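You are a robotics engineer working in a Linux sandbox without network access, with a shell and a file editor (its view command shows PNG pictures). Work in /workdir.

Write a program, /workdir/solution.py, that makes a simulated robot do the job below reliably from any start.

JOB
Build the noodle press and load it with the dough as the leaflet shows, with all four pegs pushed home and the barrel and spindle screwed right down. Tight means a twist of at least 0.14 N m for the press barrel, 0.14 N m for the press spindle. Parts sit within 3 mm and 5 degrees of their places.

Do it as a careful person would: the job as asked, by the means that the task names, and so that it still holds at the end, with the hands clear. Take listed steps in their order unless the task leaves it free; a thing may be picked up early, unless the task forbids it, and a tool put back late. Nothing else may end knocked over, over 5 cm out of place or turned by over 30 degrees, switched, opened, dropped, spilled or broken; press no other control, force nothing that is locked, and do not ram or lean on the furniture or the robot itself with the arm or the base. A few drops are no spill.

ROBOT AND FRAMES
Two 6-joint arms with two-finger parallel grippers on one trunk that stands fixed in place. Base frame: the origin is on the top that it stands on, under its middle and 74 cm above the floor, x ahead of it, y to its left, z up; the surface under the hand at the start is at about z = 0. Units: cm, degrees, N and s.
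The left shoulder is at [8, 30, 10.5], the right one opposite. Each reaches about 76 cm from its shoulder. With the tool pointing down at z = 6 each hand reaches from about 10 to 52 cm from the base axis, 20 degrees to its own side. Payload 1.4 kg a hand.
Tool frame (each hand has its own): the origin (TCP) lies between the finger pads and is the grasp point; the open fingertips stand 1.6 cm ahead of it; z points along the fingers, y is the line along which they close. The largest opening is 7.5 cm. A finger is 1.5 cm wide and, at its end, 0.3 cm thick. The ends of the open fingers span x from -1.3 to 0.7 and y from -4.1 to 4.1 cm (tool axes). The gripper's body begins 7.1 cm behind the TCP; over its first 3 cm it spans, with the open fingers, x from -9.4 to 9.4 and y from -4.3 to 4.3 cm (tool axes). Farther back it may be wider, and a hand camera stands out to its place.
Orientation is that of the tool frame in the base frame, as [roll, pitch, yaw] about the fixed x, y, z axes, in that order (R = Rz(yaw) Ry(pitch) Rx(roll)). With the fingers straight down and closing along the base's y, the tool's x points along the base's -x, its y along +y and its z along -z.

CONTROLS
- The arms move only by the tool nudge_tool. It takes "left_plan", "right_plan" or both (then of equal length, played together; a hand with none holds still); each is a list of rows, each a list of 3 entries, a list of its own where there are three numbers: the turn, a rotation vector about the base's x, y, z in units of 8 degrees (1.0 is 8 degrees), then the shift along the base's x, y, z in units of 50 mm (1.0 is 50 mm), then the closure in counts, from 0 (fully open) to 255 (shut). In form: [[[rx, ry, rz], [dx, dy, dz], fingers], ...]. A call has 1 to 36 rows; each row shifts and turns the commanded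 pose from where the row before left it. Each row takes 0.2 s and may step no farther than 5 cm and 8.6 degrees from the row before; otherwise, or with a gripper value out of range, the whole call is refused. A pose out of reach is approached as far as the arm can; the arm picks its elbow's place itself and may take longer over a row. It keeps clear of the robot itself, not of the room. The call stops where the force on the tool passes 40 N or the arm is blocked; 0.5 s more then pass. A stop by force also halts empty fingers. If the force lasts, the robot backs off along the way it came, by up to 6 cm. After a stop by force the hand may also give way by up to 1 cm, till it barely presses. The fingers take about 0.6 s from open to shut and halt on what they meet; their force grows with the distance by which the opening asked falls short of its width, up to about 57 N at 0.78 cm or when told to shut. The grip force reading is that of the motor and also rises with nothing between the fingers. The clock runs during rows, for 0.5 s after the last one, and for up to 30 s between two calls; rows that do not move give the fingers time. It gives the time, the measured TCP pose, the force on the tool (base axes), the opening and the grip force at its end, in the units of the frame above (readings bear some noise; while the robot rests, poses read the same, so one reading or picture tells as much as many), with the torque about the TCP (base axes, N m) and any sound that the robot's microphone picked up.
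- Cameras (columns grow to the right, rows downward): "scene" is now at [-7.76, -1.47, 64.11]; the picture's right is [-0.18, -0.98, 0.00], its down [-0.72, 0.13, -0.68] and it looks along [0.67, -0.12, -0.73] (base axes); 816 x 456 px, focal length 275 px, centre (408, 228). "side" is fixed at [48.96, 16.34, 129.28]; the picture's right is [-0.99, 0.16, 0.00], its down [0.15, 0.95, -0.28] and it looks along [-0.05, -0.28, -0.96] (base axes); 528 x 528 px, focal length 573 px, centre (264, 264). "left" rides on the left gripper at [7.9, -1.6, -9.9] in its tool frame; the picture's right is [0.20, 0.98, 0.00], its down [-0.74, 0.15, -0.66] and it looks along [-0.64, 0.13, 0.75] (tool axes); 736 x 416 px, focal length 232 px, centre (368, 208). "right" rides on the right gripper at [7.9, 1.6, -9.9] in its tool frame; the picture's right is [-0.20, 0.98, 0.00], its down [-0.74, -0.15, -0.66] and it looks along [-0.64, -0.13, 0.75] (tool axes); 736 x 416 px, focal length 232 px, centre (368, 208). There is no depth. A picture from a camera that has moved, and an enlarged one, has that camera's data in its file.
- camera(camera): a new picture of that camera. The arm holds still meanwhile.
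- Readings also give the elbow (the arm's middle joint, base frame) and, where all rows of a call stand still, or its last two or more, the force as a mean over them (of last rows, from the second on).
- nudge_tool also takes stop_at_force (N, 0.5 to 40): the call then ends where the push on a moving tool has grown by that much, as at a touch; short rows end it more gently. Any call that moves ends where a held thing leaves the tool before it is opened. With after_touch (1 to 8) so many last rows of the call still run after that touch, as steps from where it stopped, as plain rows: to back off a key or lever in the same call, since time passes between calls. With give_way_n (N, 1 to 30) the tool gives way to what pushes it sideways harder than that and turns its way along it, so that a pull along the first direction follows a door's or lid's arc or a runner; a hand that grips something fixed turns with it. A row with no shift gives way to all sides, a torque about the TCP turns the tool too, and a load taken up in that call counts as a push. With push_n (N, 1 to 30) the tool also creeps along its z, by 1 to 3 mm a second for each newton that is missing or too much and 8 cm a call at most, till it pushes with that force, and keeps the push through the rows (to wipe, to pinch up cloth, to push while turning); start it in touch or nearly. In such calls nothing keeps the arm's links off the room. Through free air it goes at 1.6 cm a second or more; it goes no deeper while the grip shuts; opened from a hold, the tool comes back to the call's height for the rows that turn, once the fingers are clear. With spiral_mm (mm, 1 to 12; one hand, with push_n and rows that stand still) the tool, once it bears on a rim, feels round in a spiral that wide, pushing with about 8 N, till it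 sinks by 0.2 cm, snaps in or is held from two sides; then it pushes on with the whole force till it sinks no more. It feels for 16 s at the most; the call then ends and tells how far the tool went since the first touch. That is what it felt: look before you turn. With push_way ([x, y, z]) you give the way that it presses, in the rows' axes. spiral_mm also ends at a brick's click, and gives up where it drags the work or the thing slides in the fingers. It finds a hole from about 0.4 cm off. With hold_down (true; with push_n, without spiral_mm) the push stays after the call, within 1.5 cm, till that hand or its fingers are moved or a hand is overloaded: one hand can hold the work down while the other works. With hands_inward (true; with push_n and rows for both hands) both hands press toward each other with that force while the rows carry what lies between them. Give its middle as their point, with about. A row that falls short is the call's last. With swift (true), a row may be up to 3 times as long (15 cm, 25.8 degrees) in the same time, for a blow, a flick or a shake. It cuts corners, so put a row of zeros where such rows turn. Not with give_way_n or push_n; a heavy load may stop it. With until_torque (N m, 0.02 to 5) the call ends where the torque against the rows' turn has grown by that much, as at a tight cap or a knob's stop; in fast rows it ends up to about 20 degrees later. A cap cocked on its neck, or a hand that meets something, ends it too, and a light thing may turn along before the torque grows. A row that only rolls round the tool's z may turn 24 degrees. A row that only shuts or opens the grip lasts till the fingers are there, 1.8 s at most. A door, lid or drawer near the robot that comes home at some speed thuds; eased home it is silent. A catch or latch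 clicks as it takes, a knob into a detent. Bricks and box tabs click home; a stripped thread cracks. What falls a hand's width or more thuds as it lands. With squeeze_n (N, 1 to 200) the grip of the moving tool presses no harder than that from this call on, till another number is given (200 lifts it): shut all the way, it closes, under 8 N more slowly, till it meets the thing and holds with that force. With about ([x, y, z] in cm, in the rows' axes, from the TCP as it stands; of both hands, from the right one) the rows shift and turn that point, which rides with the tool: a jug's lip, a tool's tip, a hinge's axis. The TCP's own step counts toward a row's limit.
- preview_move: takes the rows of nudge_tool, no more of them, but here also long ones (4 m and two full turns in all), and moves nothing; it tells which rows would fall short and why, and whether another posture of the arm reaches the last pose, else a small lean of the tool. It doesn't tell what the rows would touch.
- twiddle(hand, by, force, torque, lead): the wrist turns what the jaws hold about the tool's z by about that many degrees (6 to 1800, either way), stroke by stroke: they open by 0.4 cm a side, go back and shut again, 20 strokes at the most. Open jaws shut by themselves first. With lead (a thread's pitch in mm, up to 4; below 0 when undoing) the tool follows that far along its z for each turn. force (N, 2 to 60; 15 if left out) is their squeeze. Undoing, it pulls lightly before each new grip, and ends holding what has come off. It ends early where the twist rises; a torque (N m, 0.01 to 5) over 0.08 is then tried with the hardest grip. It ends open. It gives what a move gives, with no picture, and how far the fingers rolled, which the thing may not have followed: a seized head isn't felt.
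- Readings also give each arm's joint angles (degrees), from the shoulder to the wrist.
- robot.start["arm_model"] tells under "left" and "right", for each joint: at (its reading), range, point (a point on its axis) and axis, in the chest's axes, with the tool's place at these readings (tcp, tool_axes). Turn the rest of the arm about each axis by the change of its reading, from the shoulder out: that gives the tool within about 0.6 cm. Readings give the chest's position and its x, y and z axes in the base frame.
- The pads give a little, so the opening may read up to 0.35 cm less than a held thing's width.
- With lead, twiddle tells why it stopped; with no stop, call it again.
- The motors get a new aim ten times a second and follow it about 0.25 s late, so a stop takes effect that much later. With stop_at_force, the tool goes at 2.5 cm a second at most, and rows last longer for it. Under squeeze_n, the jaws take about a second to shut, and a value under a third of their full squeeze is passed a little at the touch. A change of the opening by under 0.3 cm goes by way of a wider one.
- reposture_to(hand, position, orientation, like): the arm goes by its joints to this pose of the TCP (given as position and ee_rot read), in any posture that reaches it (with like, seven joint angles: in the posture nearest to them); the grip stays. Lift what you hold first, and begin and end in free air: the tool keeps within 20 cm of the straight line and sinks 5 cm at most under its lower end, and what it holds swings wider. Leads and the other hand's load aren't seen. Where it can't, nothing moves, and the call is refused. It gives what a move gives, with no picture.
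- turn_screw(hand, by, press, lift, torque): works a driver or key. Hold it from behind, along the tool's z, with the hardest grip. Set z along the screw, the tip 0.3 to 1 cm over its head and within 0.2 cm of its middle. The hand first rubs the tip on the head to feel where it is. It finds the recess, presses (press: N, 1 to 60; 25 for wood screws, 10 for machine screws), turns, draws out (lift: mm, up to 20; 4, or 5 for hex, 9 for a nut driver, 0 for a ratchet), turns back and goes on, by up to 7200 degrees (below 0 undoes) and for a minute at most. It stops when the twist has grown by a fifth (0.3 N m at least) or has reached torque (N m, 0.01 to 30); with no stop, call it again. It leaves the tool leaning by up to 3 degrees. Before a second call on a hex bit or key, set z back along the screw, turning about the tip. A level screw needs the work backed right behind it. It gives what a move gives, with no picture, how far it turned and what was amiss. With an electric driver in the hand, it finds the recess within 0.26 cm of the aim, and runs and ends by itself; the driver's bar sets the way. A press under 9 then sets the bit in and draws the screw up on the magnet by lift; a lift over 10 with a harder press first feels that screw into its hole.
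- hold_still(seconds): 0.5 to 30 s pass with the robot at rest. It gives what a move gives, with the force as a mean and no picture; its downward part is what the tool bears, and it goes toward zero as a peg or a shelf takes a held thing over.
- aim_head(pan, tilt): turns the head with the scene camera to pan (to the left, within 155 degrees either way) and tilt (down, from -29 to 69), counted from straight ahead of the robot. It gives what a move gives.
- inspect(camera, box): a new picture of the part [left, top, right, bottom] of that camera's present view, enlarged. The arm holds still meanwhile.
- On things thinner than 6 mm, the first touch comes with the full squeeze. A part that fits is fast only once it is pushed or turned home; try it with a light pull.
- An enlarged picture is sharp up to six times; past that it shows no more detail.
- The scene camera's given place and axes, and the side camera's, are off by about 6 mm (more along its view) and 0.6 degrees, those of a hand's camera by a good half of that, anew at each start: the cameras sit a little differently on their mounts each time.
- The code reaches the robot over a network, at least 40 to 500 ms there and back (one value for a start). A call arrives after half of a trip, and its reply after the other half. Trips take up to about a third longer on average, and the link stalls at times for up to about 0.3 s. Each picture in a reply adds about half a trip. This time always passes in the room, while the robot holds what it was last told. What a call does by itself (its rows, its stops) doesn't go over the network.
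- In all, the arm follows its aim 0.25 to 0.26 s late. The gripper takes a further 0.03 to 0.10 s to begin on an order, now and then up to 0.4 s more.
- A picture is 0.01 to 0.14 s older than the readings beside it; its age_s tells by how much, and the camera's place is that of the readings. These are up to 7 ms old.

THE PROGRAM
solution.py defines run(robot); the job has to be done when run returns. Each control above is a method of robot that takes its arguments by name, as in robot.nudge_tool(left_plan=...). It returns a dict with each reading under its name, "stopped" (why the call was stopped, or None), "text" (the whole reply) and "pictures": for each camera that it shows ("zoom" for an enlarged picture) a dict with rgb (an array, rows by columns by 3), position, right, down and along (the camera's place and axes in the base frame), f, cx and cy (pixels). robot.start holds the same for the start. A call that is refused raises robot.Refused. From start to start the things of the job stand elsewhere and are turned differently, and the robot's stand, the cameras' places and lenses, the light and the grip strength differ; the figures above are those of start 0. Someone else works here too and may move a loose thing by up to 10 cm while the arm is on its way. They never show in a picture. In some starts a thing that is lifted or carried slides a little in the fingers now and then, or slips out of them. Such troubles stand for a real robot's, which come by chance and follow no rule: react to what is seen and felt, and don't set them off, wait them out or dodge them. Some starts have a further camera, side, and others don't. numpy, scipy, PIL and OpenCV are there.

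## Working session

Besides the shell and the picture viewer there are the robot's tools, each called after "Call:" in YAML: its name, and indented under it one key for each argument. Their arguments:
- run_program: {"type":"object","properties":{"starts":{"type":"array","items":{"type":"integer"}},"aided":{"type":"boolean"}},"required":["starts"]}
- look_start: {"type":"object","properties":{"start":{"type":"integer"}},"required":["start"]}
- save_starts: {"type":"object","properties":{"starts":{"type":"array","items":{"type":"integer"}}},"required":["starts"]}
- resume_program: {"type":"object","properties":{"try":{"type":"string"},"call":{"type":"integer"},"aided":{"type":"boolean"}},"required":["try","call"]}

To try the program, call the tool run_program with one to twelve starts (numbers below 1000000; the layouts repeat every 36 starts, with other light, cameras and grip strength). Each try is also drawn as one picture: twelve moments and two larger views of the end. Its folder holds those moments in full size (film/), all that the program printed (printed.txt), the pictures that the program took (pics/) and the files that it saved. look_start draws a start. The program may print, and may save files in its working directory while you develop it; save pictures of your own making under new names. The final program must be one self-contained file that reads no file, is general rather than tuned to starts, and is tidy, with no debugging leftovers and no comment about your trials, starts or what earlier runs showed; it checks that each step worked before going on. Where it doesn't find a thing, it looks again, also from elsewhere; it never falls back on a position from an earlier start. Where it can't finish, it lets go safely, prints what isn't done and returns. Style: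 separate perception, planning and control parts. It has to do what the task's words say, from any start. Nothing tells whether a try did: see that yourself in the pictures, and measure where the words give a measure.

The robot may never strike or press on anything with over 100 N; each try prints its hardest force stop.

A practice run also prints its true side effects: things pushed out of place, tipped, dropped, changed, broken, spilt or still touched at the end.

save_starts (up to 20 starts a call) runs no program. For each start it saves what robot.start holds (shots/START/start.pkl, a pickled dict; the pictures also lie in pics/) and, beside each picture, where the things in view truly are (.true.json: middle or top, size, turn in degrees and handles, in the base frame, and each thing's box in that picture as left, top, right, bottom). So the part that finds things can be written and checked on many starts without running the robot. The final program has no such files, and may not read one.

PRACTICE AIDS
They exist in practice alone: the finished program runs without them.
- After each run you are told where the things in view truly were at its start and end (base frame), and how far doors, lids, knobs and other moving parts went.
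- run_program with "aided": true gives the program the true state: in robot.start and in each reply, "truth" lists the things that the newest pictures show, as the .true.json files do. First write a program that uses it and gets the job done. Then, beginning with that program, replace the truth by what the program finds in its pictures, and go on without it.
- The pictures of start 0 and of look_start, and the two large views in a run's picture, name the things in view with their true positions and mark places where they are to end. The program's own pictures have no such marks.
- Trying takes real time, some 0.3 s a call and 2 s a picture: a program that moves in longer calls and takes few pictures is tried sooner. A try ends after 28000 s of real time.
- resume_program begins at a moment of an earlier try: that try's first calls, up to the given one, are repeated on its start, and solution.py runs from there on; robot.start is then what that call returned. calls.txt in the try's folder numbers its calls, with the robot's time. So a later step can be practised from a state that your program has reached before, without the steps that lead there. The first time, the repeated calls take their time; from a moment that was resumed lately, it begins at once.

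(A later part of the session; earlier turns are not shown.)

```bash
cd /workdir; cat src/30_fit.py src/32_finder.py
```

```text
# ======================================================================
# Perception: fitting the models to the edges in pictures
# ======================================================================

class View:
    """A picture with the place of the camera that took it."""
    COLOUR_AXES = np.array([[0.3, 0.5, 0.2], [1.3, -1.3, 0.0], [0.5, 0.5, -1.0]], np.float32)

    def __init__(self, picture, camera, covers=(), riders=()):
        self.rgb = picture['rgb']
        self.f = float(picture['f'])
        self.centre = np.array([picture['cx'], picture['cy']], float) - 0.5
        self.size = np.array(self.rgb.shape[1::-1])
        self.camera = camera
        self.covers = list(covers)     # (shape, pose, margin) of what may stand in the way
        self.riders = list(riders)     # the same for what rides with the camera, in its frame
        self._smooth, self._edges = {}, {}

    def seen_from(self, camera, covers):
        """The same picture in another frame."""
        other = copy.copy(self)
        other.camera, other.covers, other.riders = camera, covers, list(self.riders)
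        return other

    @property
    def eye(self):
        return self.camera.T[:3, 3]

    def local(self, points):
        return (np.asarray(points, float) - self.eye) @ self.camera.T[:3, :3]

    def project(self, points):
        p = self.local(points)
        return self.centre + self.f * p[..., :2] / np.maximum(p[..., 2:], 1e-3)

    def rays(self, pixels):
        p = (np.asarray(pixels, float) - self.centre) / self.f
        return np.concatenate([p, np.ones(p.shape[:-1] + (1,))], -1) @ self.camera.T[:3, :3].T

    def on_plane(self, pixels, z):
        rays = self.rays(pixels)
        return self.eye + rays * ((z - self.eye[2]) / np.minimum(rays[..., 2:], -1e-3))

    def inside(self, pixels, border=3):
        return np.all((pixels >= border) & (pixels <= self.size - 1 - border), -1)

    def pixels_per_cm(self, point):
        return self.f / max(self.local(point)[2], 3.0)

    def smooth(self, blur):
        """Brightness and two colour differences, blurred by about so many pixels."""
        blur = 0.7 * 1.6 ** max(0, round(np.log(max(blur, 0.7) / 0.7) / np.log(1.6)))
        if blur not in self._smooth:
            image = self.rgb.astype(np.float32) @ self.COLOUR_AXES.T
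            self._smooth[blur] = cv2.GaussianBlur(image, (0, 0), blur)
        return self._smooth[blur]

    def edge_map(self, cell):
        """The edges, in cells of about so many pixels."""
        level = max(0, round(np.log(max(cell, 1)) / np.log(1.6)))
        if level not in self._edges:
            self._edges[level] = EdgeMap(self, 1.6 ** level)
        return self._edges[level]

    def covered(self, points):
        hidden = np.zeros(len(points), bool)
        for shape, T, margin in self.covers + [(shape, self.camera.T @ T, m) for shape, T, m in self.riders]:
            back = inverse(T)
            hidden |= shape.hides(apply(back, self.eye), apply(back, points), margin)
        return hidden


class EdgeMap:
    """Coarse maps of edge strength by direction, for searching a wider area."""
    DIRECTIONS = 8

    def __init__(self, view, cell):
        self.cell = cell
        image = cv2.resize(view.smooth(0.7 * cell), None, fx=1 / cell, fy=1 / cell)
        gx, gy = (cv2.Sobel(image, cv2.CV_32F, *d) / 3 for d in ((1, 0), (0, 1)))
        xx, xy, yy = (gx * gx).sum(2), (gx * gy).sum(2), (gy * gy).sum(2)
        total = np.sqrt(xx + yy)
        maps = []
        for angle in np.arange(self.DIRECTIONS) * np.pi / self.DIRECTIONS:
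            c, s = float(np.cos(angle)), float(np.sin(angle))
            aligned = (c * c * xx + 2 * c * s * xy + s * s * yy) / (xx + yy + 1e-3)
            strength = total / (total + 20) * aligned ** 3
            maps.append(np.pad(cv2.GaussianBlur(strength, (0, 0), 0.8) - 0.6 * cv2.GaussianBlur(strength, (0, 0), 4), 1))
        self.maps = np.array(maps)

    def at(self, pixels, tangents):
        """How strong an edge there is at these pixels along these tangents."""
        cells = np.clip((pixels + 0.5) / self.cell + 1, 0, np.array(self.maps.shape[:0:-1]) - 1).astype(int)
        ways = np.round(np.arctan2(tangents[..., 0], -tangents[..., 1]) / np.pi * self.DIRECTIONS).astype(int)
        return self.maps[ways % self.DIRECTIONS, cells[..., 1], cells[..., 0]]


def sample(image, pixels):
    """The image's values at pixels given as an array of shape (rows, columns, 2)."""
    return cv2.remap(image, pixels.astype(np.float32), None, cv2.INTER_LINEAR, borderMode=cv2.BORDER_REPLICATE)


class Sight:
    """One shape as one view shows it."""
    CONTRAST = 9.0      # a step of so many grey levels counts as half an edge

    def __init__(self, view, shape, pose, others=()):
        self.view, self.shape, self.pose = view, shape, pose
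        self.others = others           # (shape, estimate) of fitted things that may hide this one

    def trace(self):
        """Works out which edge points are in sight, and their normals in the picture."""
        view, T = self.view, self.pose.T
        eye = apply(inverse(T), view.eye)
        points, tangents, weights = self.shape.edges(eye)
        world = apply(T, points)
        pixels = view.project(world)
        along = view.project(world + 0.1 * tangents @ T[:3, :3].T) - pixels
        stretch = np.linalg.norm(along, axis=1) * view.local(world)[:, 2] / (0.1 * view.f)
        keep = np.flatnonzero(view.inside(pixels) & (view.local(world)[:, 2] > 2) & (stretch > 0.15))
        keep = keep[~self.shape.hides(eye, points[keep])]
        keep = keep[~self.hidden(world[keep])]
        self.points, self.pixels = points[keep], pixels[keep]
        self.along = unit(along[keep])
        self.normals = self.along[:, ::-1] * [-1, 1]
        outline = self.shape.on_outline(eye, self.points, tangents[keep])
        self.weights = np.where(outline, 1.0, 0.6 * weights[keep]) * np.minimum(stretch[keep] + 0.2, 1)
        self.support = np.zeros(len(keep))
        return len(keep)

    def hidden(self, points):
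        """Which points lie behind other things."""
        hidden = self.view.covered(points)
        for shape, other in self.others:
            back = inverse(other.T)
            hidden |= shape.hides(apply(back, self.view.eye), apply(back, points))
        return hidden

    def search(self, reach):
        """Finds the three strongest edges within reach (pixels) across each point."""
        step = max(reach / 8, 0.6)
        count = int(np.ceil(reach / step)) + 3
        offsets = np.arange(-count, count + 1) * step
        image = self.view.smooth(step * 0.8)
        line = self.pixels[:, None] + offsets[None, :, None] * self.normals[:, None]
        values = sum(sample(image, line + k * max(step, 1.5) * self.along[:, None]) for k in (-1, 0, 1)) / 3
        rise = np.linalg.norm(values[:, 4:] + values[:, 3:-1] - values[:, 1:-3] - values[:, :-4], axis=2) / 2
        left, mid, right = rise[:, :-2], rise[:, 1:-1], rise[:, 2:]
        peaks = np.where((mid >= left) & (mid > right), mid, 0)
        fine = 0.5 * (left - right) / np.minimum(left - 2 * mid + right, -1e-3)
        best = np.argsort(-peaks, axis=1)[:, :3]
        found = np.take_along_axis(peaks, best, 1)
        self.offsets = np.take_along_axis(offsets[3:-3] + np.clip(fine, -0.5, 0.5) * step, best, 1)
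        self.strengths = (found / (found + self.CONTRAST)) ** 2

    def equations(self, sigma):
        """Residuals, their weights, and their gradients with respect to the world points."""
        view = self.view
        world = apply(self.pose.T, self.points)
        local = view.local(world)
        residuals = np.sum((view.project(world) - self.pixels) * self.normals, 1)[:, None] - self.offsets
        likely = self.strengths * np.exp(-0.5 * (residuals / sigma) ** 2)
        share = likely / (likely.sum(1, keepdims=True) + 0.08)
        self.support = share.sum(1)
        residual = (share * residuals).sum(1) / np.maximum(self.support, 1e-9)
        slope = np.c_[self.normals, -np.sum(self.normals * local[:, :2], 1) / local[:, 2]] * view.f / local[:, 2:]
        return world, residual, self.weights * self.support, slope @ view.camera.T[:3, :3].T

    def quality(self):
        """The share of the outline and of the marked edges that the picture bears out."""
        if self.weights.sum() < 6:
            return 0.0
        return float(self.weights @ self.support / self.weights.sum())

    def scale(self):
        return self.view.pixels_per_cm(apply(self.pose.T, self.shape.vertices().mean(0)))


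def fit(sights, reaches=(0.4, 0.2, 0.1), priors=None):
    """Moves the unknown poses of things and cameras till the models lie on the pictures' edges.

    Each estimate ends with its new covariance. priors maps an estimate to the pose that it
    is expected at, if that is not where it begins."""
    unknown = []
    for sight in sights:
        for estimate in (sight.pose, sight.view.camera):
            if estimate.cov is not None and estimate not in unknown:
                unknown.append(estimate)
    slot = {estimate: slice(6 * k, 6 * k + 6) for k, estimate in enumerate(unknown)}
    expected = {estimate: (priors or {}).get(estimate, estimate.T).copy() for estimate in unknown}
    stiffness = {estimate: np.linalg.inv(estimate.cov) for estimate in unknown}
    size = 6 * len(unknown)
    H = None
    for stage, reach in enumerate(reaches):
        seen = [sight for sight in sights if sight.trace()]
        pixels = [max(reach * sight.scale(), 2.4 + 1.2 * (len(reaches) - 1 - stage)) for sight in seen]
        for sight, span in zip(seen, pixels):
            sight.search(span)
        for share in (0.6, 0.45, 0.35, 0.3):
            H, g = np.zeros((size, size)), np.zeros(size)
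            for estimate in unknown:
                H[slot[estimate], slot[estimate]] = stiffness[estimate]
                g[slot[estimate]] = stiffness[estimate] @ step_between(expected[estimate], estimate.T)
            for sight, span in zip(seen, pixels):
                world, residual, weight, slope = sight.equations(share * span)
                J = np.zeros((len(world), size))
                for estimate, sign in ((sight.pose, 1), (sight.view.camera, -1)):
                    if estimate in slot:
                        J[:, slot[estimate]] = sign * np.c_[np.cross(world - estimate.T[:3, 3], slope), slope]
                weight = weight / (0.9 ** 2 + (0.04 * sight.scale()) ** 2)
                H += J.T @ (J * weight[:, None])
                g += J.T @ (weight * residual)
            if size:
                step = -np.linalg.solve(H, g)
                for estimate in unknown:
                    estimate.T = moved(estimate.T, step[slot[estimate]])
    if size:
        cov = np.linalg.inv(H)
        for estimate in unknown:
            estimate.cov = cov[slot[estimate], slot[estimate]]
    return [sight.quality() for sight in sights]


def align(sights, estimate, count=1200):
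    """Searches all that its covariance allows for the pose of a camera or thing that lays the sights on edges."""
    sights = [sight for sight in sights if sight.trace()]
    if not sights:
        return
    view, random = sights[0].view, np.random.default_rng(0)
    points = np.concatenate([apply(sight.pose.T, sight.points) for sight in sights])
    tangents, weights = (np.concatenate([getattr(sight, name) for sight in sights]) for name in ('along', 'weights'))
    chosen = random.permutation(len(points))[:350]
    points, tangents, weights = points[chosen], tangents[chosen], weights[chosen]
    root = np.linalg.cholesky(estimate.cov)

    def pixels(draws):
        motions = moved(estimate.T, draws @ root.T) @ inverse(estimate.T)
        return view.project(apply(inverse(motions) if estimate is view.camera else motions, points))

    draws = np.r_[np.zeros((1, 6)), 1.2 * random.normal(size=(count, 6))]
    scatter = np.median(np.linalg.norm(pixels(draws[:50]) - view.project(points), axis=-1))
    for width in (0.45, 0.3, 0.2, 0.12, 0.07):
        edges = view.edge_map(np.clip(0.3 * width * scatter, 1.5, 8))
        score = edges.at(pixels(draws), tangents) @ weights / (weights.sum() + 10) - 0.002 * np.sum(draws ** 2, 1)
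        best = draws[np.argsort(-score)[:count // 30]]
        draws = np.r_[best, np.repeat(best, 12, 0) + width * random.normal(size=(12 * len(best), 6))]
    estimate.T = moved(estimate.T, root @ best[0])


def locate(sights, estimate, doubt, wide_doubt, reaches, good=0.74):
    """Fits one thing to its sights; where that fits badly, a wider search may do better. Gives the quality."""
    start, results = estimate.T, []
    for wide in (False, True):
        estimate.T, estimate.cov = start, wide_doubt if wide else doubt
        if wide:
            align(sights[-1:], estimate, 400)
        results.append((fit(sights, reaches, {estimate: start})[-1] - 0.02 * wide, estimate.T))
        if results[-1][0] > good:
            break
    quality, estimate.T = max(results, key=lambda result: result[0])
    estimate.cov = None
    fit(sights, reaches[-1:])
    return quality


# ======================================================================
# Perception: finding things
# ======================================================================

# Mean and spread of log(red / green), log(green / blue) and log(green), against the grey of the table.
COLOURS = {'red wood': ((0.42, 0.33, -0.75), (0.075, 0.12, 0.65)),
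           'pale wood': ((0.27, 0.50, -0.2), (0.055, 0.085, 0.6)),
           'tray wood': ((0.16, 0.29, -0.1), (0.04, 0.06, 0.5)),
           'dark wood': ((0.18, 0.09, -1.0), (0.07, 0.09, 0.4)),
           'brass': ((0.33, 1.25, -0.4), (0.16, 0.36, 0.9)),
           'white': ((0.02, 0.05, 0.5), (0.05, 0.09, 0.35)),
           'steel': ((0.0, -0.01, -0.3), (0.04, 0.05, 0.8))}
TABLE = np.array([(-6, -74), (68, 68)])


def grid(low, high, step):
    xs, ys = (np.arange(a, b + step / 2, step) for a, b in zip(low, high))
    return np.stack(np.meshgrid(xs, ys, [0.0]), -1).reshape(-1, 3)


class Colours:
    """How well each pixel of a view matches each material, from 0 to 1."""

    def __init__(self, view):
        self.view = view
        self.logs = np.log(cv2.GaussianBlur(view.rgb, (0, 0), 0.8).astype(np.float32) + 4)
        table = grid((5, -55), (66, 55), 1.0)
        table = table[view.inside(view.project(table)) & (view.local(table)[:, 2] > 3)]
        table = table[~view.covered(table)]
        values = sample(self.logs, view.project(table)[None])[0] if len(table) > 200 else self.logs[::8, ::8]
        values = values.reshape(-1, 3)
        for tolerance in (0.3, 0.1):
            self.grey = np.median(values, 0) if tolerance < 0.2 else np.zeros(3)
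            tint = np.ptp(values - self.grey, axis=1)
            values = values[tint <= max(tolerance, np.percentile(tint, 5))]
        self.grey = np.median(values, 0)

    def match(self, colour, points):
        """The match at the pixels of points, given as an array of shape (rows, columns, 3)."""
        pixels = self.view.project(points)
        cells = np.clip(np.round(pixels), 0, self.view.size - 1).astype(int)
        red, green, blue = np.moveaxis(self.logs[cells[..., 1], cells[..., 0]] - self.grey, -1, 0)
        mean, width = COLOURS[colour]
        off = sum(((value - m) / w) ** 2 for value, m, w in zip((red - green, green - blue, green), mean, width))
        return np.where(self.view.inside(pixels, 0), 1 / (1 + (off / 5) ** 3), 0.0)


def resting_spread(world, thing, move, turn):
    """How far a thing's pose may be off: it lies flat, unless it lies across a tray's rim."""
    corners = apply(thing.T, thing.shape.vertices())
    floors = world.floor_at(corners[corners[:, 2] < corners[:, 2].min() + 1.2])
    leans = thing.kind in KIT and (np.ptp(floors) > 0 or 4 < tilt_of(thing.T) < 170)
    tilt, rise = (5.0, 0.35) if leans else (0.15, 0.04)
    return spread((tilt, tilt, turn), (move, move, rise))


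class Finder:
    """Finds things in a view by their colours and edges."""

    def __init__(self, view, world):
        self.view, self.world, self.colours = view, world, Colours(view)

    def guesses(self, kind, rest, area):
        """The few poses in an area at which a thing that rests so looks most likely."""
        view, size = self.view, np.ptp(apply(rest, kind.shape.vertices()), axis=0)
        step = float(np.clip(size[:2].min() / 8, 0.4, 0.7)) if kind in KIT else 1.0
        spots = grid(*area, step)
        spots[:, 2] = self.world.floor_at(spots) * (kind in KIT)
        middles = spots + UP * size[2] / 2
        around = grid((-1, -1), (1, 1), 1) * size[:2].min() * 0.3
        likely = (self.colours.match(kind.colour, middles[:, None] + around).mean(1) > 0.15)
        spots = spots[likely & (view.local(middles)[:, 2] > 4)]
        spots = spots[~view.covered(spots + UP * size[2] / 2)]
        if kind.period == 0 and abs(rest[2, 2]) > 0.9:
            sight_lines = spots - view.eye
            poses = shift(spots) @ rot_z(np.arctan2(sight_lines[:, 1], sight_lines[:, 0]) / RAD) @ rest
        else:
            pace = min(15.0, 1.5 * step / (size[:2].max() / 2) / RAD)
            yaws = np.arange(0, kind.period if rest is ORIGIN else 360, pace) if kind in KIT else np.arange(-130, -50, pace)
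            poses = (shift(spots)[:, None] @ rot_z(yaws) @ rest).reshape(-1, 4, 4)
        colour = np.concatenate([self.colours.match(kind.colour, apply(some, kind.core)).mean(1)
                                 for some in np.array_split(poses, len(poses) // 5000 + 1)])
        chosen = np.argsort(-colour)[:12000]
        chosen = chosen[colour[chosen] > 0.3]
        poses, score = poses[chosen], np.sqrt(colour[chosen])
        eyes = (inverse(poses) @ np.r_[view.eye, 1])[:, :3]
        _, groups = np.unique(np.round(unit(eyes) * 4) @ [1, 10, 100], return_inverse=True)
        for group in np.unique(groups):
            members = np.flatnonzero(groups == group)
            points, tangents, weights = kind.shape.visible_edges(eyes[members].mean(0), 90)
            pixels = view.project(apply(poses[members], points))
            ahead = view.project(apply(poses[members], points + 0.1 * tangents))
            edges = view.edge_map(0.75 * step * view.pixels_per_cm(poses[members[0], :3, 3]))
            score[members] *= edges.at(pixels, ahead - pixels) @ weights / weights.sum()
        picks = []
        if kind is POST and rest is ORIGIN:
            picks = [tray.T @ shift(x, 11, 0.6) for tray in self.world.all(FRAME_TRAY) for x in (-4.5, 4.5)]
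        while len(picks) < 2 + 2 * KIT.get(kind, 1) and len(score) and score.max() > 0.04:
            picks.append(poses[score.argmax()])
            near = np.linalg.norm(poses[:, :3, 3] - picks[-1][:3, 3], axis=1) < 3 * step
            score[near & (np.sum(poses[:, :3, :3] * picks[-1][:3, :3], (1, 2)) > 2)] = 0
        return picks

    def rate(self, thing, others):
        """Lays a thing on the view's edges, and tells how well the view bears it out, from 0 to 1."""
        sight = Sight(self.view, thing.shape, thing, [(other.shape, other) for other in others])
        doubt = resting_spread(self.world, thing, 0.5, 50 if thing.kind is SPINDLE else min(25, 150 / thing.kind.bulk))
        quality = locate([sight], thing, doubt, doubt, (0.35, 0.15))
        return quality * self.looks_like(thing, sight)

    def looks_like(self, thing, sight):
        """Near 1 if enough of the thing is in sight and has its colour."""
        core = apply(thing.T, thing.kind.core)
        seen = self.view.inside(self.view.project(core)) & ~sight.hidden(core)
        if seen.mean() < 0.3:
            return 0.0
        colour = self.colours.match(thing.kind.colour, core[seen]).mean()
        return float(min(1.0, 0.15 + 1.2 * colour) * min(1.0, 0.55 + 0.6 * seen.mean()))

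    def find_trays(self):
        """Finds both trays, and from them how high and how level the camera truly is."""
        trays = [Thing(kind, T) for kind, ys in ((FRAME_TRAY, (5, 66)), (FITTINGS_TRAY, (-60, -5)))
                 for T in self.guesses(kind, ORIGIN, np.c_[(24, 50), ys])[:1]]
        for tray in trays:
            tray.cov = resting_spread(self.world, tray, 3, 8)
        self.view.camera.cov = spread(0.7, 0.7)
        qualities = fit([Sight(self.view, tray.shape, tray) for tray in trays], (1.2, 0.8, 0.5, 0.3, 0.15))
        self.view.camera.cov = None
        self.world.things += [Thing(tray.kind, tray.T) for tray, quality in zip(trays, qualities) if quality > 0.4]

    def find(self, wanted, area=TABLE):
        """Adds to the world what it finds of the wanted kinds, up to so many of each."""
        wanted, added = dict(wanted), []
        for lying, good in ((False, 0.54), (True, 0.6)):
            found = []
            for kind in (kind for kind, count in wanted.items() if count > 0):
                for rest in kind.rests[1:] if lying else kind.rests[:1]:
                    found += [Thing(kind, T) for T in self.guesses(kind, rest, area)]
            rated = [(self.rate(thing, self.world.things), thing) for thing in found]
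            for score, thing in sorted(rated, key=lambda pair: -pair[0] - 0.004 * pair[1].kind.bulk):
                if score > good - 0.1 and wanted[thing.kind] > 0 and not self.clashes(thing):
                    if self.rate(thing, self.world.things) > good and not self.clashes(thing):
                        self.world.things.append(thing)
                        added.append(thing)
                        wanted[thing.kind] -= 1
        return added

    def clashes(self, thing):
        """Whether a thing would be off the table, inside another, or only another's picture."""
        core, eye = apply(thing.T, thing.kind.core), self.view.eye
        for shape, T in self.world.bodies():
            if np.mean(Obstacles([(shape, T)]).gap(core[:, None]) < -0.1) > (0.3 if shape is LEAFLET else 0.15):
                return True
        behind = eye + 2 * (core - eye)
        for other in self.world.things:
            if other.kind.colour == thing.kind.colour or (thing.kind is DIE and other.kind in (BED, BEAM, BASE)):
                back = inverse(other.T)
                if other.shape.hides(apply(back, eye), apply(back, behind)).mean() > 0.6:
                    return True
        return False
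```

```bash
cd /workdir; cat src/35_calibration.py src/40_eyes.py src/50_room.py
```

```text
# ======================================================================
# Perception: where the arms truly are
# ======================================================================

class ArmModel:
    """Where an arm's links, hand and camera truly are, given what its motors read.

    The joints have offsets and bend under load, the foot stands a little off, and a small
    rest depends on the posture. The hand camera's pictures teach all of that."""
    OFFSET, BEND, FOOT, REST = (slice(k, k + 6) for k in range(0, 24, 6))
    REST_SPREAD = spread(0.25, 0.15)

    def __init__(self, side):
        self.linkage = Linkage(side)
        s = self.linkage.sign
        self.mount = shift(7.9, -1.6 * s, -9.9) @ rot_z(90 - 11.6 * s) @ rot_x(-41.1)
        self.palm = np.r_[PALM_BALLS, camera_balls(self.mount[:3, 3])]
        self.load = 0.0
        self.state = np.r_[0, 0.3, 0, 0, 0, 0, 0, 0.045, 0.045, 0.33, 0.65, 0.1,
                           0, -0.97 * RAD, 0, 0, 0, -0.17, np.zeros(6)]
        self.cov = np.diag(np.r_[0.7, 0.4, 0.4, 2.0, 1.6, 2.3, 0.001, 0.02, 0.04, 0.1, 0.3, 0.3, np.zeros(12)] ** 2)
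        self.cov[self.FOOT, self.FOOT] = spread((0.25, 0.35, 0.1), (0.9, 0.6, 0.25))
        self.cov[self.REST, self.REST] = self.REST_SPREAD

    def _footing(self, state):
        return moved(shift(self.linkage.foot), state[self.FOOT]) @ shift(-self.linkage.foot)

    def _bend(self, q, state):
        return state[self.OFFSET] + state[self.BEND] * self.linkage.gravity(q, self.load)

    def frames(self, q, state=None):
        state = self.state if state is None else state
        footing = self._footing(state)
        frames = [footing @ frame for frame in self.linkage.frames(q + self._bend(q, state))]
        return frames[:6] + [moved(frames[6], state[self.REST])]

    def tool(self, q):
        return self.frames(q)[6]

    def solve(self, T):
        """The readings at which the tool is truly at these poses."""
        q = bent = self.linkage.solve(inverse(self._footing(self.state)) @ moved(T, -self.state[self.REST]))
        for _ in range(3):
            q = bent - self._bend(q, self.state)
        return q

    def _slopes(self, q):
        """The camera's pose, and how it changes with each number of the state."""
        poses = np.array([self.frames(q, self.state + d)[6] for d in np.r_[np.zeros((1, 24)), 1e-4 * np.eye(24)]])
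        poses = poses @ self.mount
        return poses[0], step_between(poses[0], poses[1:]).T / 1e-4

    def camera(self, q):
        T, J = self._slopes(q)
        return Estimate(T, J @ self.cov @ J.T)

    def learn(self, q, camera):
        """Takes over what a fit has found out about the camera's pose."""
        T, J = self._slopes(q)
        before = J @ self.cov @ J.T
        gain = self.cov @ J.T @ np.linalg.inv(before)
        self.state = self.state + gain @ step_between(T, camera.T)
        self.cov = self.cov - gain @ (before - camera.cov) @ gain.T
        self.state[self.REST] += step_between(self.tool(q), camera.T @ inverse(self.mount))

    def travel(self, q_from, q_to):
        """Forgets the posture's own error as the arm leaves that posture."""
        keep = np.ones(24)
        keep[self.REST] = kept = 0.97 * np.exp(-(length(q_to - q_from) / 45) ** 1.5)
        self.state = self.state * keep
        self.cov = self.cov * np.outer(keep, keep)
        self.cov[self.REST, self.REST] += (1 - kept ** 2) * self.REST_SPREAD


# ======================================================================
# Perception: looking with the robot's cameras
# ======================================================================

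def camera_pose(picture):
    T = shift(picture['position'])
    T[:3, :3] = Rotation.from_matrix(np.c_[picture['right'], picture['down'], picture['along']]).as_matrix()
    return T


def stitch(wide, tiles, zoom):
    """One large picture from a wide one and enlarged parts of it."""
    size = tuple(np.round(np.array(wide['rgb'].shape[1::-1]) * zoom).astype(int))
    rgb = cv2.resize(wide['rgb'], size, interpolation=cv2.INTER_CUBIC)
    cx, cy, f = wide['cx'] * zoom, wide['cy'] * zoom, wide['f'] * zoom
    for tile in tiles:
        k = tile['f'] / f
        M = np.array([[k, 0, tile['cx'] - 0.5 - k * (cx - 0.5)], [0, k, tile['cy'] - 0.5 - k * (cy - 0.5)]])
        cv2.warpAffine(tile['rgb'], M, size, rgb, cv2.INTER_LINEAR | cv2.WARP_INVERSE_MAP, cv2.BORDER_TRANSPARENT)
    return {'rgb': rgb, 'f': f, 'cx': cx, 'cy': cy}


class Eyes:
    """Keeps the world and the arms' models up to date with what the cameras show."""
    SEEN = 0.45

    def __init__(self, robot, world, arms):
        self.robot, self.world, self.arms = robot, world, arms
        self.scene = None      # the scene camera; the head stays where it is, so its pose is learnt once

    def picture(self, camera):
        return self.robot.camera(camera=camera)['pictures'][camera]

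    def enlarged(self, camera, view, low, high):
        """An enlarged picture that takes in these corners (pixels) of a camera's view."""
        size = view.size * np.clip(np.max((high - low) / view.size), 0.2, 1.0)
        corner = np.clip((low + high - size) / 2, 0, view.size - size)
        box = [int(round(value)) for value in np.r_[corner, corner + size]]
        return self.robot.inspect(camera=camera, box=box)['pictures']['zoom']

    def arm_covers(self, without=None):
        covers = [(arm_shape(arm.model, arm.q), ORIGIN, 0.4) for arm in self.arms if arm is not without]
        return covers + [(ARM_FEET, ORIGIN, 0.3)]

    def survey(self, area=TABLE):
        """A sharp view of an area of the table by the scene camera."""
        wide = self.picture('scene')
        self.scene = self.scene or Estimate(camera_pose(wide))
        view = View(wide, self.scene)
        pixels = view.project(np.r_[grid(*area, 2.0), [(52, np.clip(y, *area[:, 1]), 26) for y in (0, 60)]])
        low, high = np.clip([pixels.min(0), pixels.max(0)], 0, view.size)
        zoom = 8 / 3
        tile = view.size / zoom
        xs, ys = (np.linspace(a, max(a, b - t), int(np.ceil((b - a) / t))) for a, b, t in zip(low, high, tile))
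        tiles = [self.enlarged('scene', view, np.array(corner), corner + tile) for corner in itertools.product(xs, ys)]
        return View(stitch(wide, tiles, zoom), self.scene, self.arm_covers())

    def sights(self, view, estimates):
        """A sight for each thing whose middle is in view; estimates maps things to their poses."""
        pairs = [(thing.shape, estimate) for thing, estimate in estimates.items()]
        sights = {}
        for thing, estimate in estimates.items():
            points = apply(estimate.T, thing.shape.vertices())
            if np.any(view.inside(view.project(points), -150) & (view.local(points)[:, 2] > 3)):
                sights[thing] = Sight(view, thing.shape, estimate, [pair for pair in pairs if pair[1] is not estimate])
        return sights

    def map_table(self, view):
        """Finds trays and parts, and settles the scene camera's pose by all of them together."""
        finder = Finder(view, self.world)
        finder.find_trays()
        finder.find(KIT)
        for thing in self.world.things:
            thing.cov = resting_spread(self.world, thing, 2, 8)
        self.scene.cov = spread(0.3, 0.3)
        fit(list(self.sights(view, {thing: thing for thing in self.world.things}).values()))
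        for estimate in self.world.things + [self.scene]:
            estimate.cov = None

    def calibrate_fingers(self, arm):
        """Learns how the hand camera sits from its picture of the open fingers."""
        mount = Estimate(arm.model.mount, spread(0.3, 0.3))
        sight = Sight(View(self.picture(arm.side), mount), finger_outline(), Estimate(ORIGIN))
        align([sight], mount)
        quality, = fit([sight], (0.3, 0.15, 0.1), {mount: arm.model.mount})
        if quality > self.SEEN:
            arm.model.mount = mount.T
        return quality > self.SEEN

    def hand_views(self, arm, focus=None):
        """The hand camera's view, and an enlarged one of the points of focus."""
        camera, back = arm.model.camera(arm.q), inverse(arm.model.mount)
        riders = [(hand_shape(arm.opening), back, 0.12)]
        views = [View(self.picture(arm.side), camera, self.arm_covers(arm), riders)]
        if focus is not None:
            pixels = views[0].project(focus)
            picture = self.enlarged(arm.side, views[0], pixels.min(0) - 25, pixels.max(0) + 25)
            views.append(View(picture, camera, views[0].covers, riders))
        return views

    def measure_held(self, arm, views):
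        """Corrects where the held part sits in the hand; gives how well the views show it."""
        held, to_tool = arm.held, inverse(arm.tool)
        covers = [(thing.shape, to_tool @ thing.T, 0.1) for thing in self.world.things]
        sights = [Sight(view.seen_from(Estimate(arm.model.mount), covers), held.shape, held) for view in views]
        quality = locate(sights, held, spread((1, 3, 1), (0.25, 0.06, 0.25)), spread((3, 12, 5), (0.7, 0.15, 0.7)),
                         (0.35, 0.18, 0.09), 0.62)
        for view in views:
            view.riders.append((held.shape, inverse(arm.model.mount) @ held.T, 0.1))
        return quality

    def place_camera(self, arm, views, loose=()):
        """Fits the hand camera to the known things, and teaches the arm's model; loose things don't count."""
        camera = views[0].camera
        start, doubt = camera.T, camera.cov
        best = None
        for wide in (False, True):
            estimates = {thing: Estimate(thing.T, resting_spread(self.world, thing, *((1.0, 8) if thing in loose
                                                                                     else (0.2, 0.7))))
                         for thing in self.world.things}
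            by_view = [self.sights(view, estimates) for view in views]
            camera.T, camera.cov = start, 4 * doubt
            if wide:
                align(list(by_view[0].values()), camera)
            camera.cov = doubt
            sights = [sight for sights in by_view for sight in sights.values()]
            fit(sights, (0.5, 0.25, 0.1), {camera: start})
            weight = sum(sight.weights.sum() for sight in sights)
            quality = sum(sight.weights @ sight.support for sight in sights) / (weight + 10)
            if best is None or quality > best[0]:
                best = quality, camera.T, camera.cov, estimates, by_view
            if quality > 0.62:
                break
        quality, camera.T, camera.cov, estimates, by_view = best
        if quality > 0.35:
            arm.model.learn(arm.q, camera)
        else:
            camera.T = start
        camera.cov = None
        return quality, estimates

    def measure(self, thing, views, doubt, wide_doubt):
        """Corrects a thing's pose if the views show it; gives how well they do."""
        estimate = Estimate(thing.T)
        others = [(other.shape, other) for other in self.world.things if other is not thing]
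        sights = [Sight(view, thing.shape, estimate, others) for view in views]
        quality = locate(sights, estimate, doubt, wide_doubt, (0.4, 0.2, 0.09), 0.66)
        if quality > self.SEEN:
            thing.T = estimate.T
        return quality

    def look(self, arm, thing=None, focus=None):
        """Looks with a hand's camera, at a thing if one is given; tells whether all that matters was seen."""
        views = self.hand_views(arm, focus)
        held = self.measure_held(arm, views) if arm.held else 1.0
        quality, estimates = self.place_camera(arm, views, [thing])
        if thing:
            before, thing.T = thing.T, estimates[thing].T
            turn = 45 if thing.kind is SPINDLE else min(15, 80 / thing.kind.bulk)
            quality = self.measure(thing, views, resting_spread(self.world, thing, 0.4, 3),
                                   resting_spread(self.world, thing, 0.8, turn))
            if quality <= self.SEEN:
                thing.T = before
        self.views = views
        return quality > self.SEEN and held > 0.3


# ======================================================================
# Planning: free room and ways through it
# ======================================================================

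class Stuck(Exception):
    """A step can't be done as things stand."""


def arm_balls(model, q, opening):
    """Centres and radii of balls that cover fingertips, fingers, palm and links, for many postures."""
    frames = model.frames(q)
    finger = FINGER_POINTS + np.multiply.outer(np.broadcast_to(opening, len(q)), [[0, 0.5, 0]])
    fingers = apply(frames[6], np.concatenate([finger, finger * [1, -1, 1]], 1))
    tips = np.tile(FINGER_POINTS[:, 2] > -1.5, 2)
    links = np.concatenate([apply(frames[joint], balls[:, :3]) for joint, balls in LINK_BALLS.items()], 1)
    return [(fingers[:, tips], 0.0), (fingers[:, ~tips], 0.0),
            (apply(frames[6], model.palm[:, :3]), model.palm[:, 3]),
            (links, np.concatenate(list(LINK_BALLS.values()))[:, 3])]


def arm_shape(model, q):
    """An arm's bulk as convex solids."""
    _, (fingers, _), (palm, radii), _ = arm_balls(model, q[None], OPEN)
    frames = model.frames(q)
    groups = [(apply(frames[joint], balls[:, :3]), balls[:, 3]) for joint, balls in LINK_BALLS.items()]
    tips = apply(frames[6], [(0, side * 4.1, 1.6) for side in (-1, 1)])
    groups += [(palm[0], radii), (np.r_[fingers[0], tips], np.zeros(len(fingers[0]) + 2))]
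    rays = unit([ray for ray in itertools.product((-1, 0, 1), repeat=3) if any(ray)])
    shape = Shape()
    for centres, radii in groups:
        outermost = np.argmax(centres @ rays.T + radii[:, None], 0)
        shape.solid(centres[outermost] + (radii[outermost, None] + 0.2) * rays)
    return shape


class Room:
    """The room that one arm has. Its fingers may touch the handled thing, which stands on floor."""
    LEAST = np.array([0.03, 0.25, 0.35, 1.0])
    WANTED = np.array([0.8, 1.3, 1.8, 3.0])
    CRUISING = np.array([2.5, 9.0])      # gap to things and height above the table on the way

    def __init__(self, model, bodies, handled=(), floor=0.0):
        self.model, self.floor = model, floor
        self.others, self.handled = Obstacles(bodies), Obstacles(handled)

    def gaps(self, q, opening):
        """The gaps of fingertips, fingers, palm and links to things, and their heights."""
        groups = arm_balls(self.model, q, opening)
        gaps = np.stack([self.others.gap(*group) for group in groups], 1)
        for k in (2, 3):
            gaps[:, k] = np.minimum(gaps[:, k], self.handled.gap(*groups[k]))
        (palm, radii), (links, thickness) = groups[2:]
        upper_arm = len(LINK_BALLS[1])
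        apart = np.linalg.norm(palm[:, :, None] - links[:, None, :upper_arm], axis=-1)
        gaps[:, 3] = np.minimum(gaps[:, 3], (apart - radii[:, None] - thickness[:upper_arm]).min((1, 2)))
        return gaps, np.stack([(centres[..., 2] - radii).min(1) for centres, radii in groups], 1)

    def reach_cost(self, tools):
        q = self.model.solve(tools)
        margin = self.model.linkage.margin(q)
        return q, np.where(margin > 2, 2 * np.exp(-np.maximum(margin, 0) / 7), np.inf)

    def cost(self, tools, opening):
        """How cramped the arm is with its tool at each of these poses; infinite where it can't be."""
        q, cost = self.reach_cost(tools)
        reached = np.isfinite(cost)
        if reached.any():
            gaps, heights = self.gaps(q[reached], np.broadcast_to(opening, cost.shape)[reached])
            heights -= self.floor
            heights[:, 0] += np.where(heights[:, 0] > 0.05, 1, -1)
            gaps = np.minimum(gaps, heights)
            cramped = 3 * np.sum(np.maximum(1 - gaps / self.WANTED, 0) ** 2, 1)
            cost[reached] += np.where((gaps < self.LEAST).any(1), np.inf, cramped)
        return cost

    def leeway(self, q, opening, load):
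        """The least gap and height of the arm and of the points that it carries in its tool's frame."""
        gaps, heights = self.gaps(q, opening)
        leeway = np.c_[gaps.min(1), heights.min(1)]
        if load is not None:
            points = apply(self.model.tool(q), load)
            leeway = np.minimum(leeway, np.c_[self.others.gap(points), points[..., 2].min(1)])
        return leeway

    def route(self, start, goal, opening, load=None):
        """Postures that lead from start to goal with room to spare, on straight lines of the joints."""
        linkage = self.model.linkage
        ends = np.array([start, goal])
        end_leeway = self.leeway(ends, opening, load)
        least_margin = min(linkage.margin(ends).min(), 5) - 1
        scale = np.array([0.7, 0.7, 0.6, 0.35, 0.35, 0.2])      # about cm for a degree

        def free(q, slack):
            away = np.linalg.norm((q[:, None] - ends) * scale, axis=-1)
            needed = np.minimum(self.CRUISING, (end_leeway + away[..., None] * [0.15, 0.3]).min(1))
            return np.all(self.leeway(q, opening, load) > needed * slack - 0.25, 1) & (linkage.margin(q) > least_margin)

        def clear(a, b, slack):
            return free(np.linspace(a, b, int(length((b - a) * scale) / 1.3) + 3), slack).all()

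        if clear(start, goal, 1.0):
            return ends
        random = np.random.default_rng(0)
        for count, slack in ((40, 1.0), (130, 1.0), (250, 0.7), (400, 0.45)):
            shares = np.clip(random.uniform(-0.3, 1.3, (6 * count, 1)), 0, 1)
            nodes = start + shares * (goal - start) + np.array([0, -12, -6, 0, 0, 0]) * random.random((6 * count, 1))
            nodes += random.normal(size=nodes.shape) * random.uniform(2, count / 12 + 8, (6 * count, 1)) / scale / 2
            nodes = np.r_[ends, nodes[free(nodes, slack)][:count]]
            way = lazy_shortest_way(nodes * scale, lambda a, b: clear(nodes[a], nodes[b], slack))
            if way:
                return nodes[way]
        raise Stuck('there is no free way for the arm')


def lazy_shortest_way(points, clear, patience=250):
    """Indices of a short chain from point 0 to point 1; only promising links are tested."""
    lengths = np.linalg.norm(points[:, None] - points, axis=-1) + 3
    good = set()
    while patience > 0:
        total, before = dijkstra(lengths, indices=0, return_predecessors=True)
        if not np.isfinite(total[1]):
            break
        way = [1]
        while way[0]:
            way.insert(0, before[way[0]])
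        for a, b in zip(way, way[1:]):
            if (a, b) not in good:
                patience -= 1
                if not clear(a, b):
                    lengths[a, b] = lengths[b, a] = 0
                    break
                good.add((a, b))
        else:
            return way
    return None
```

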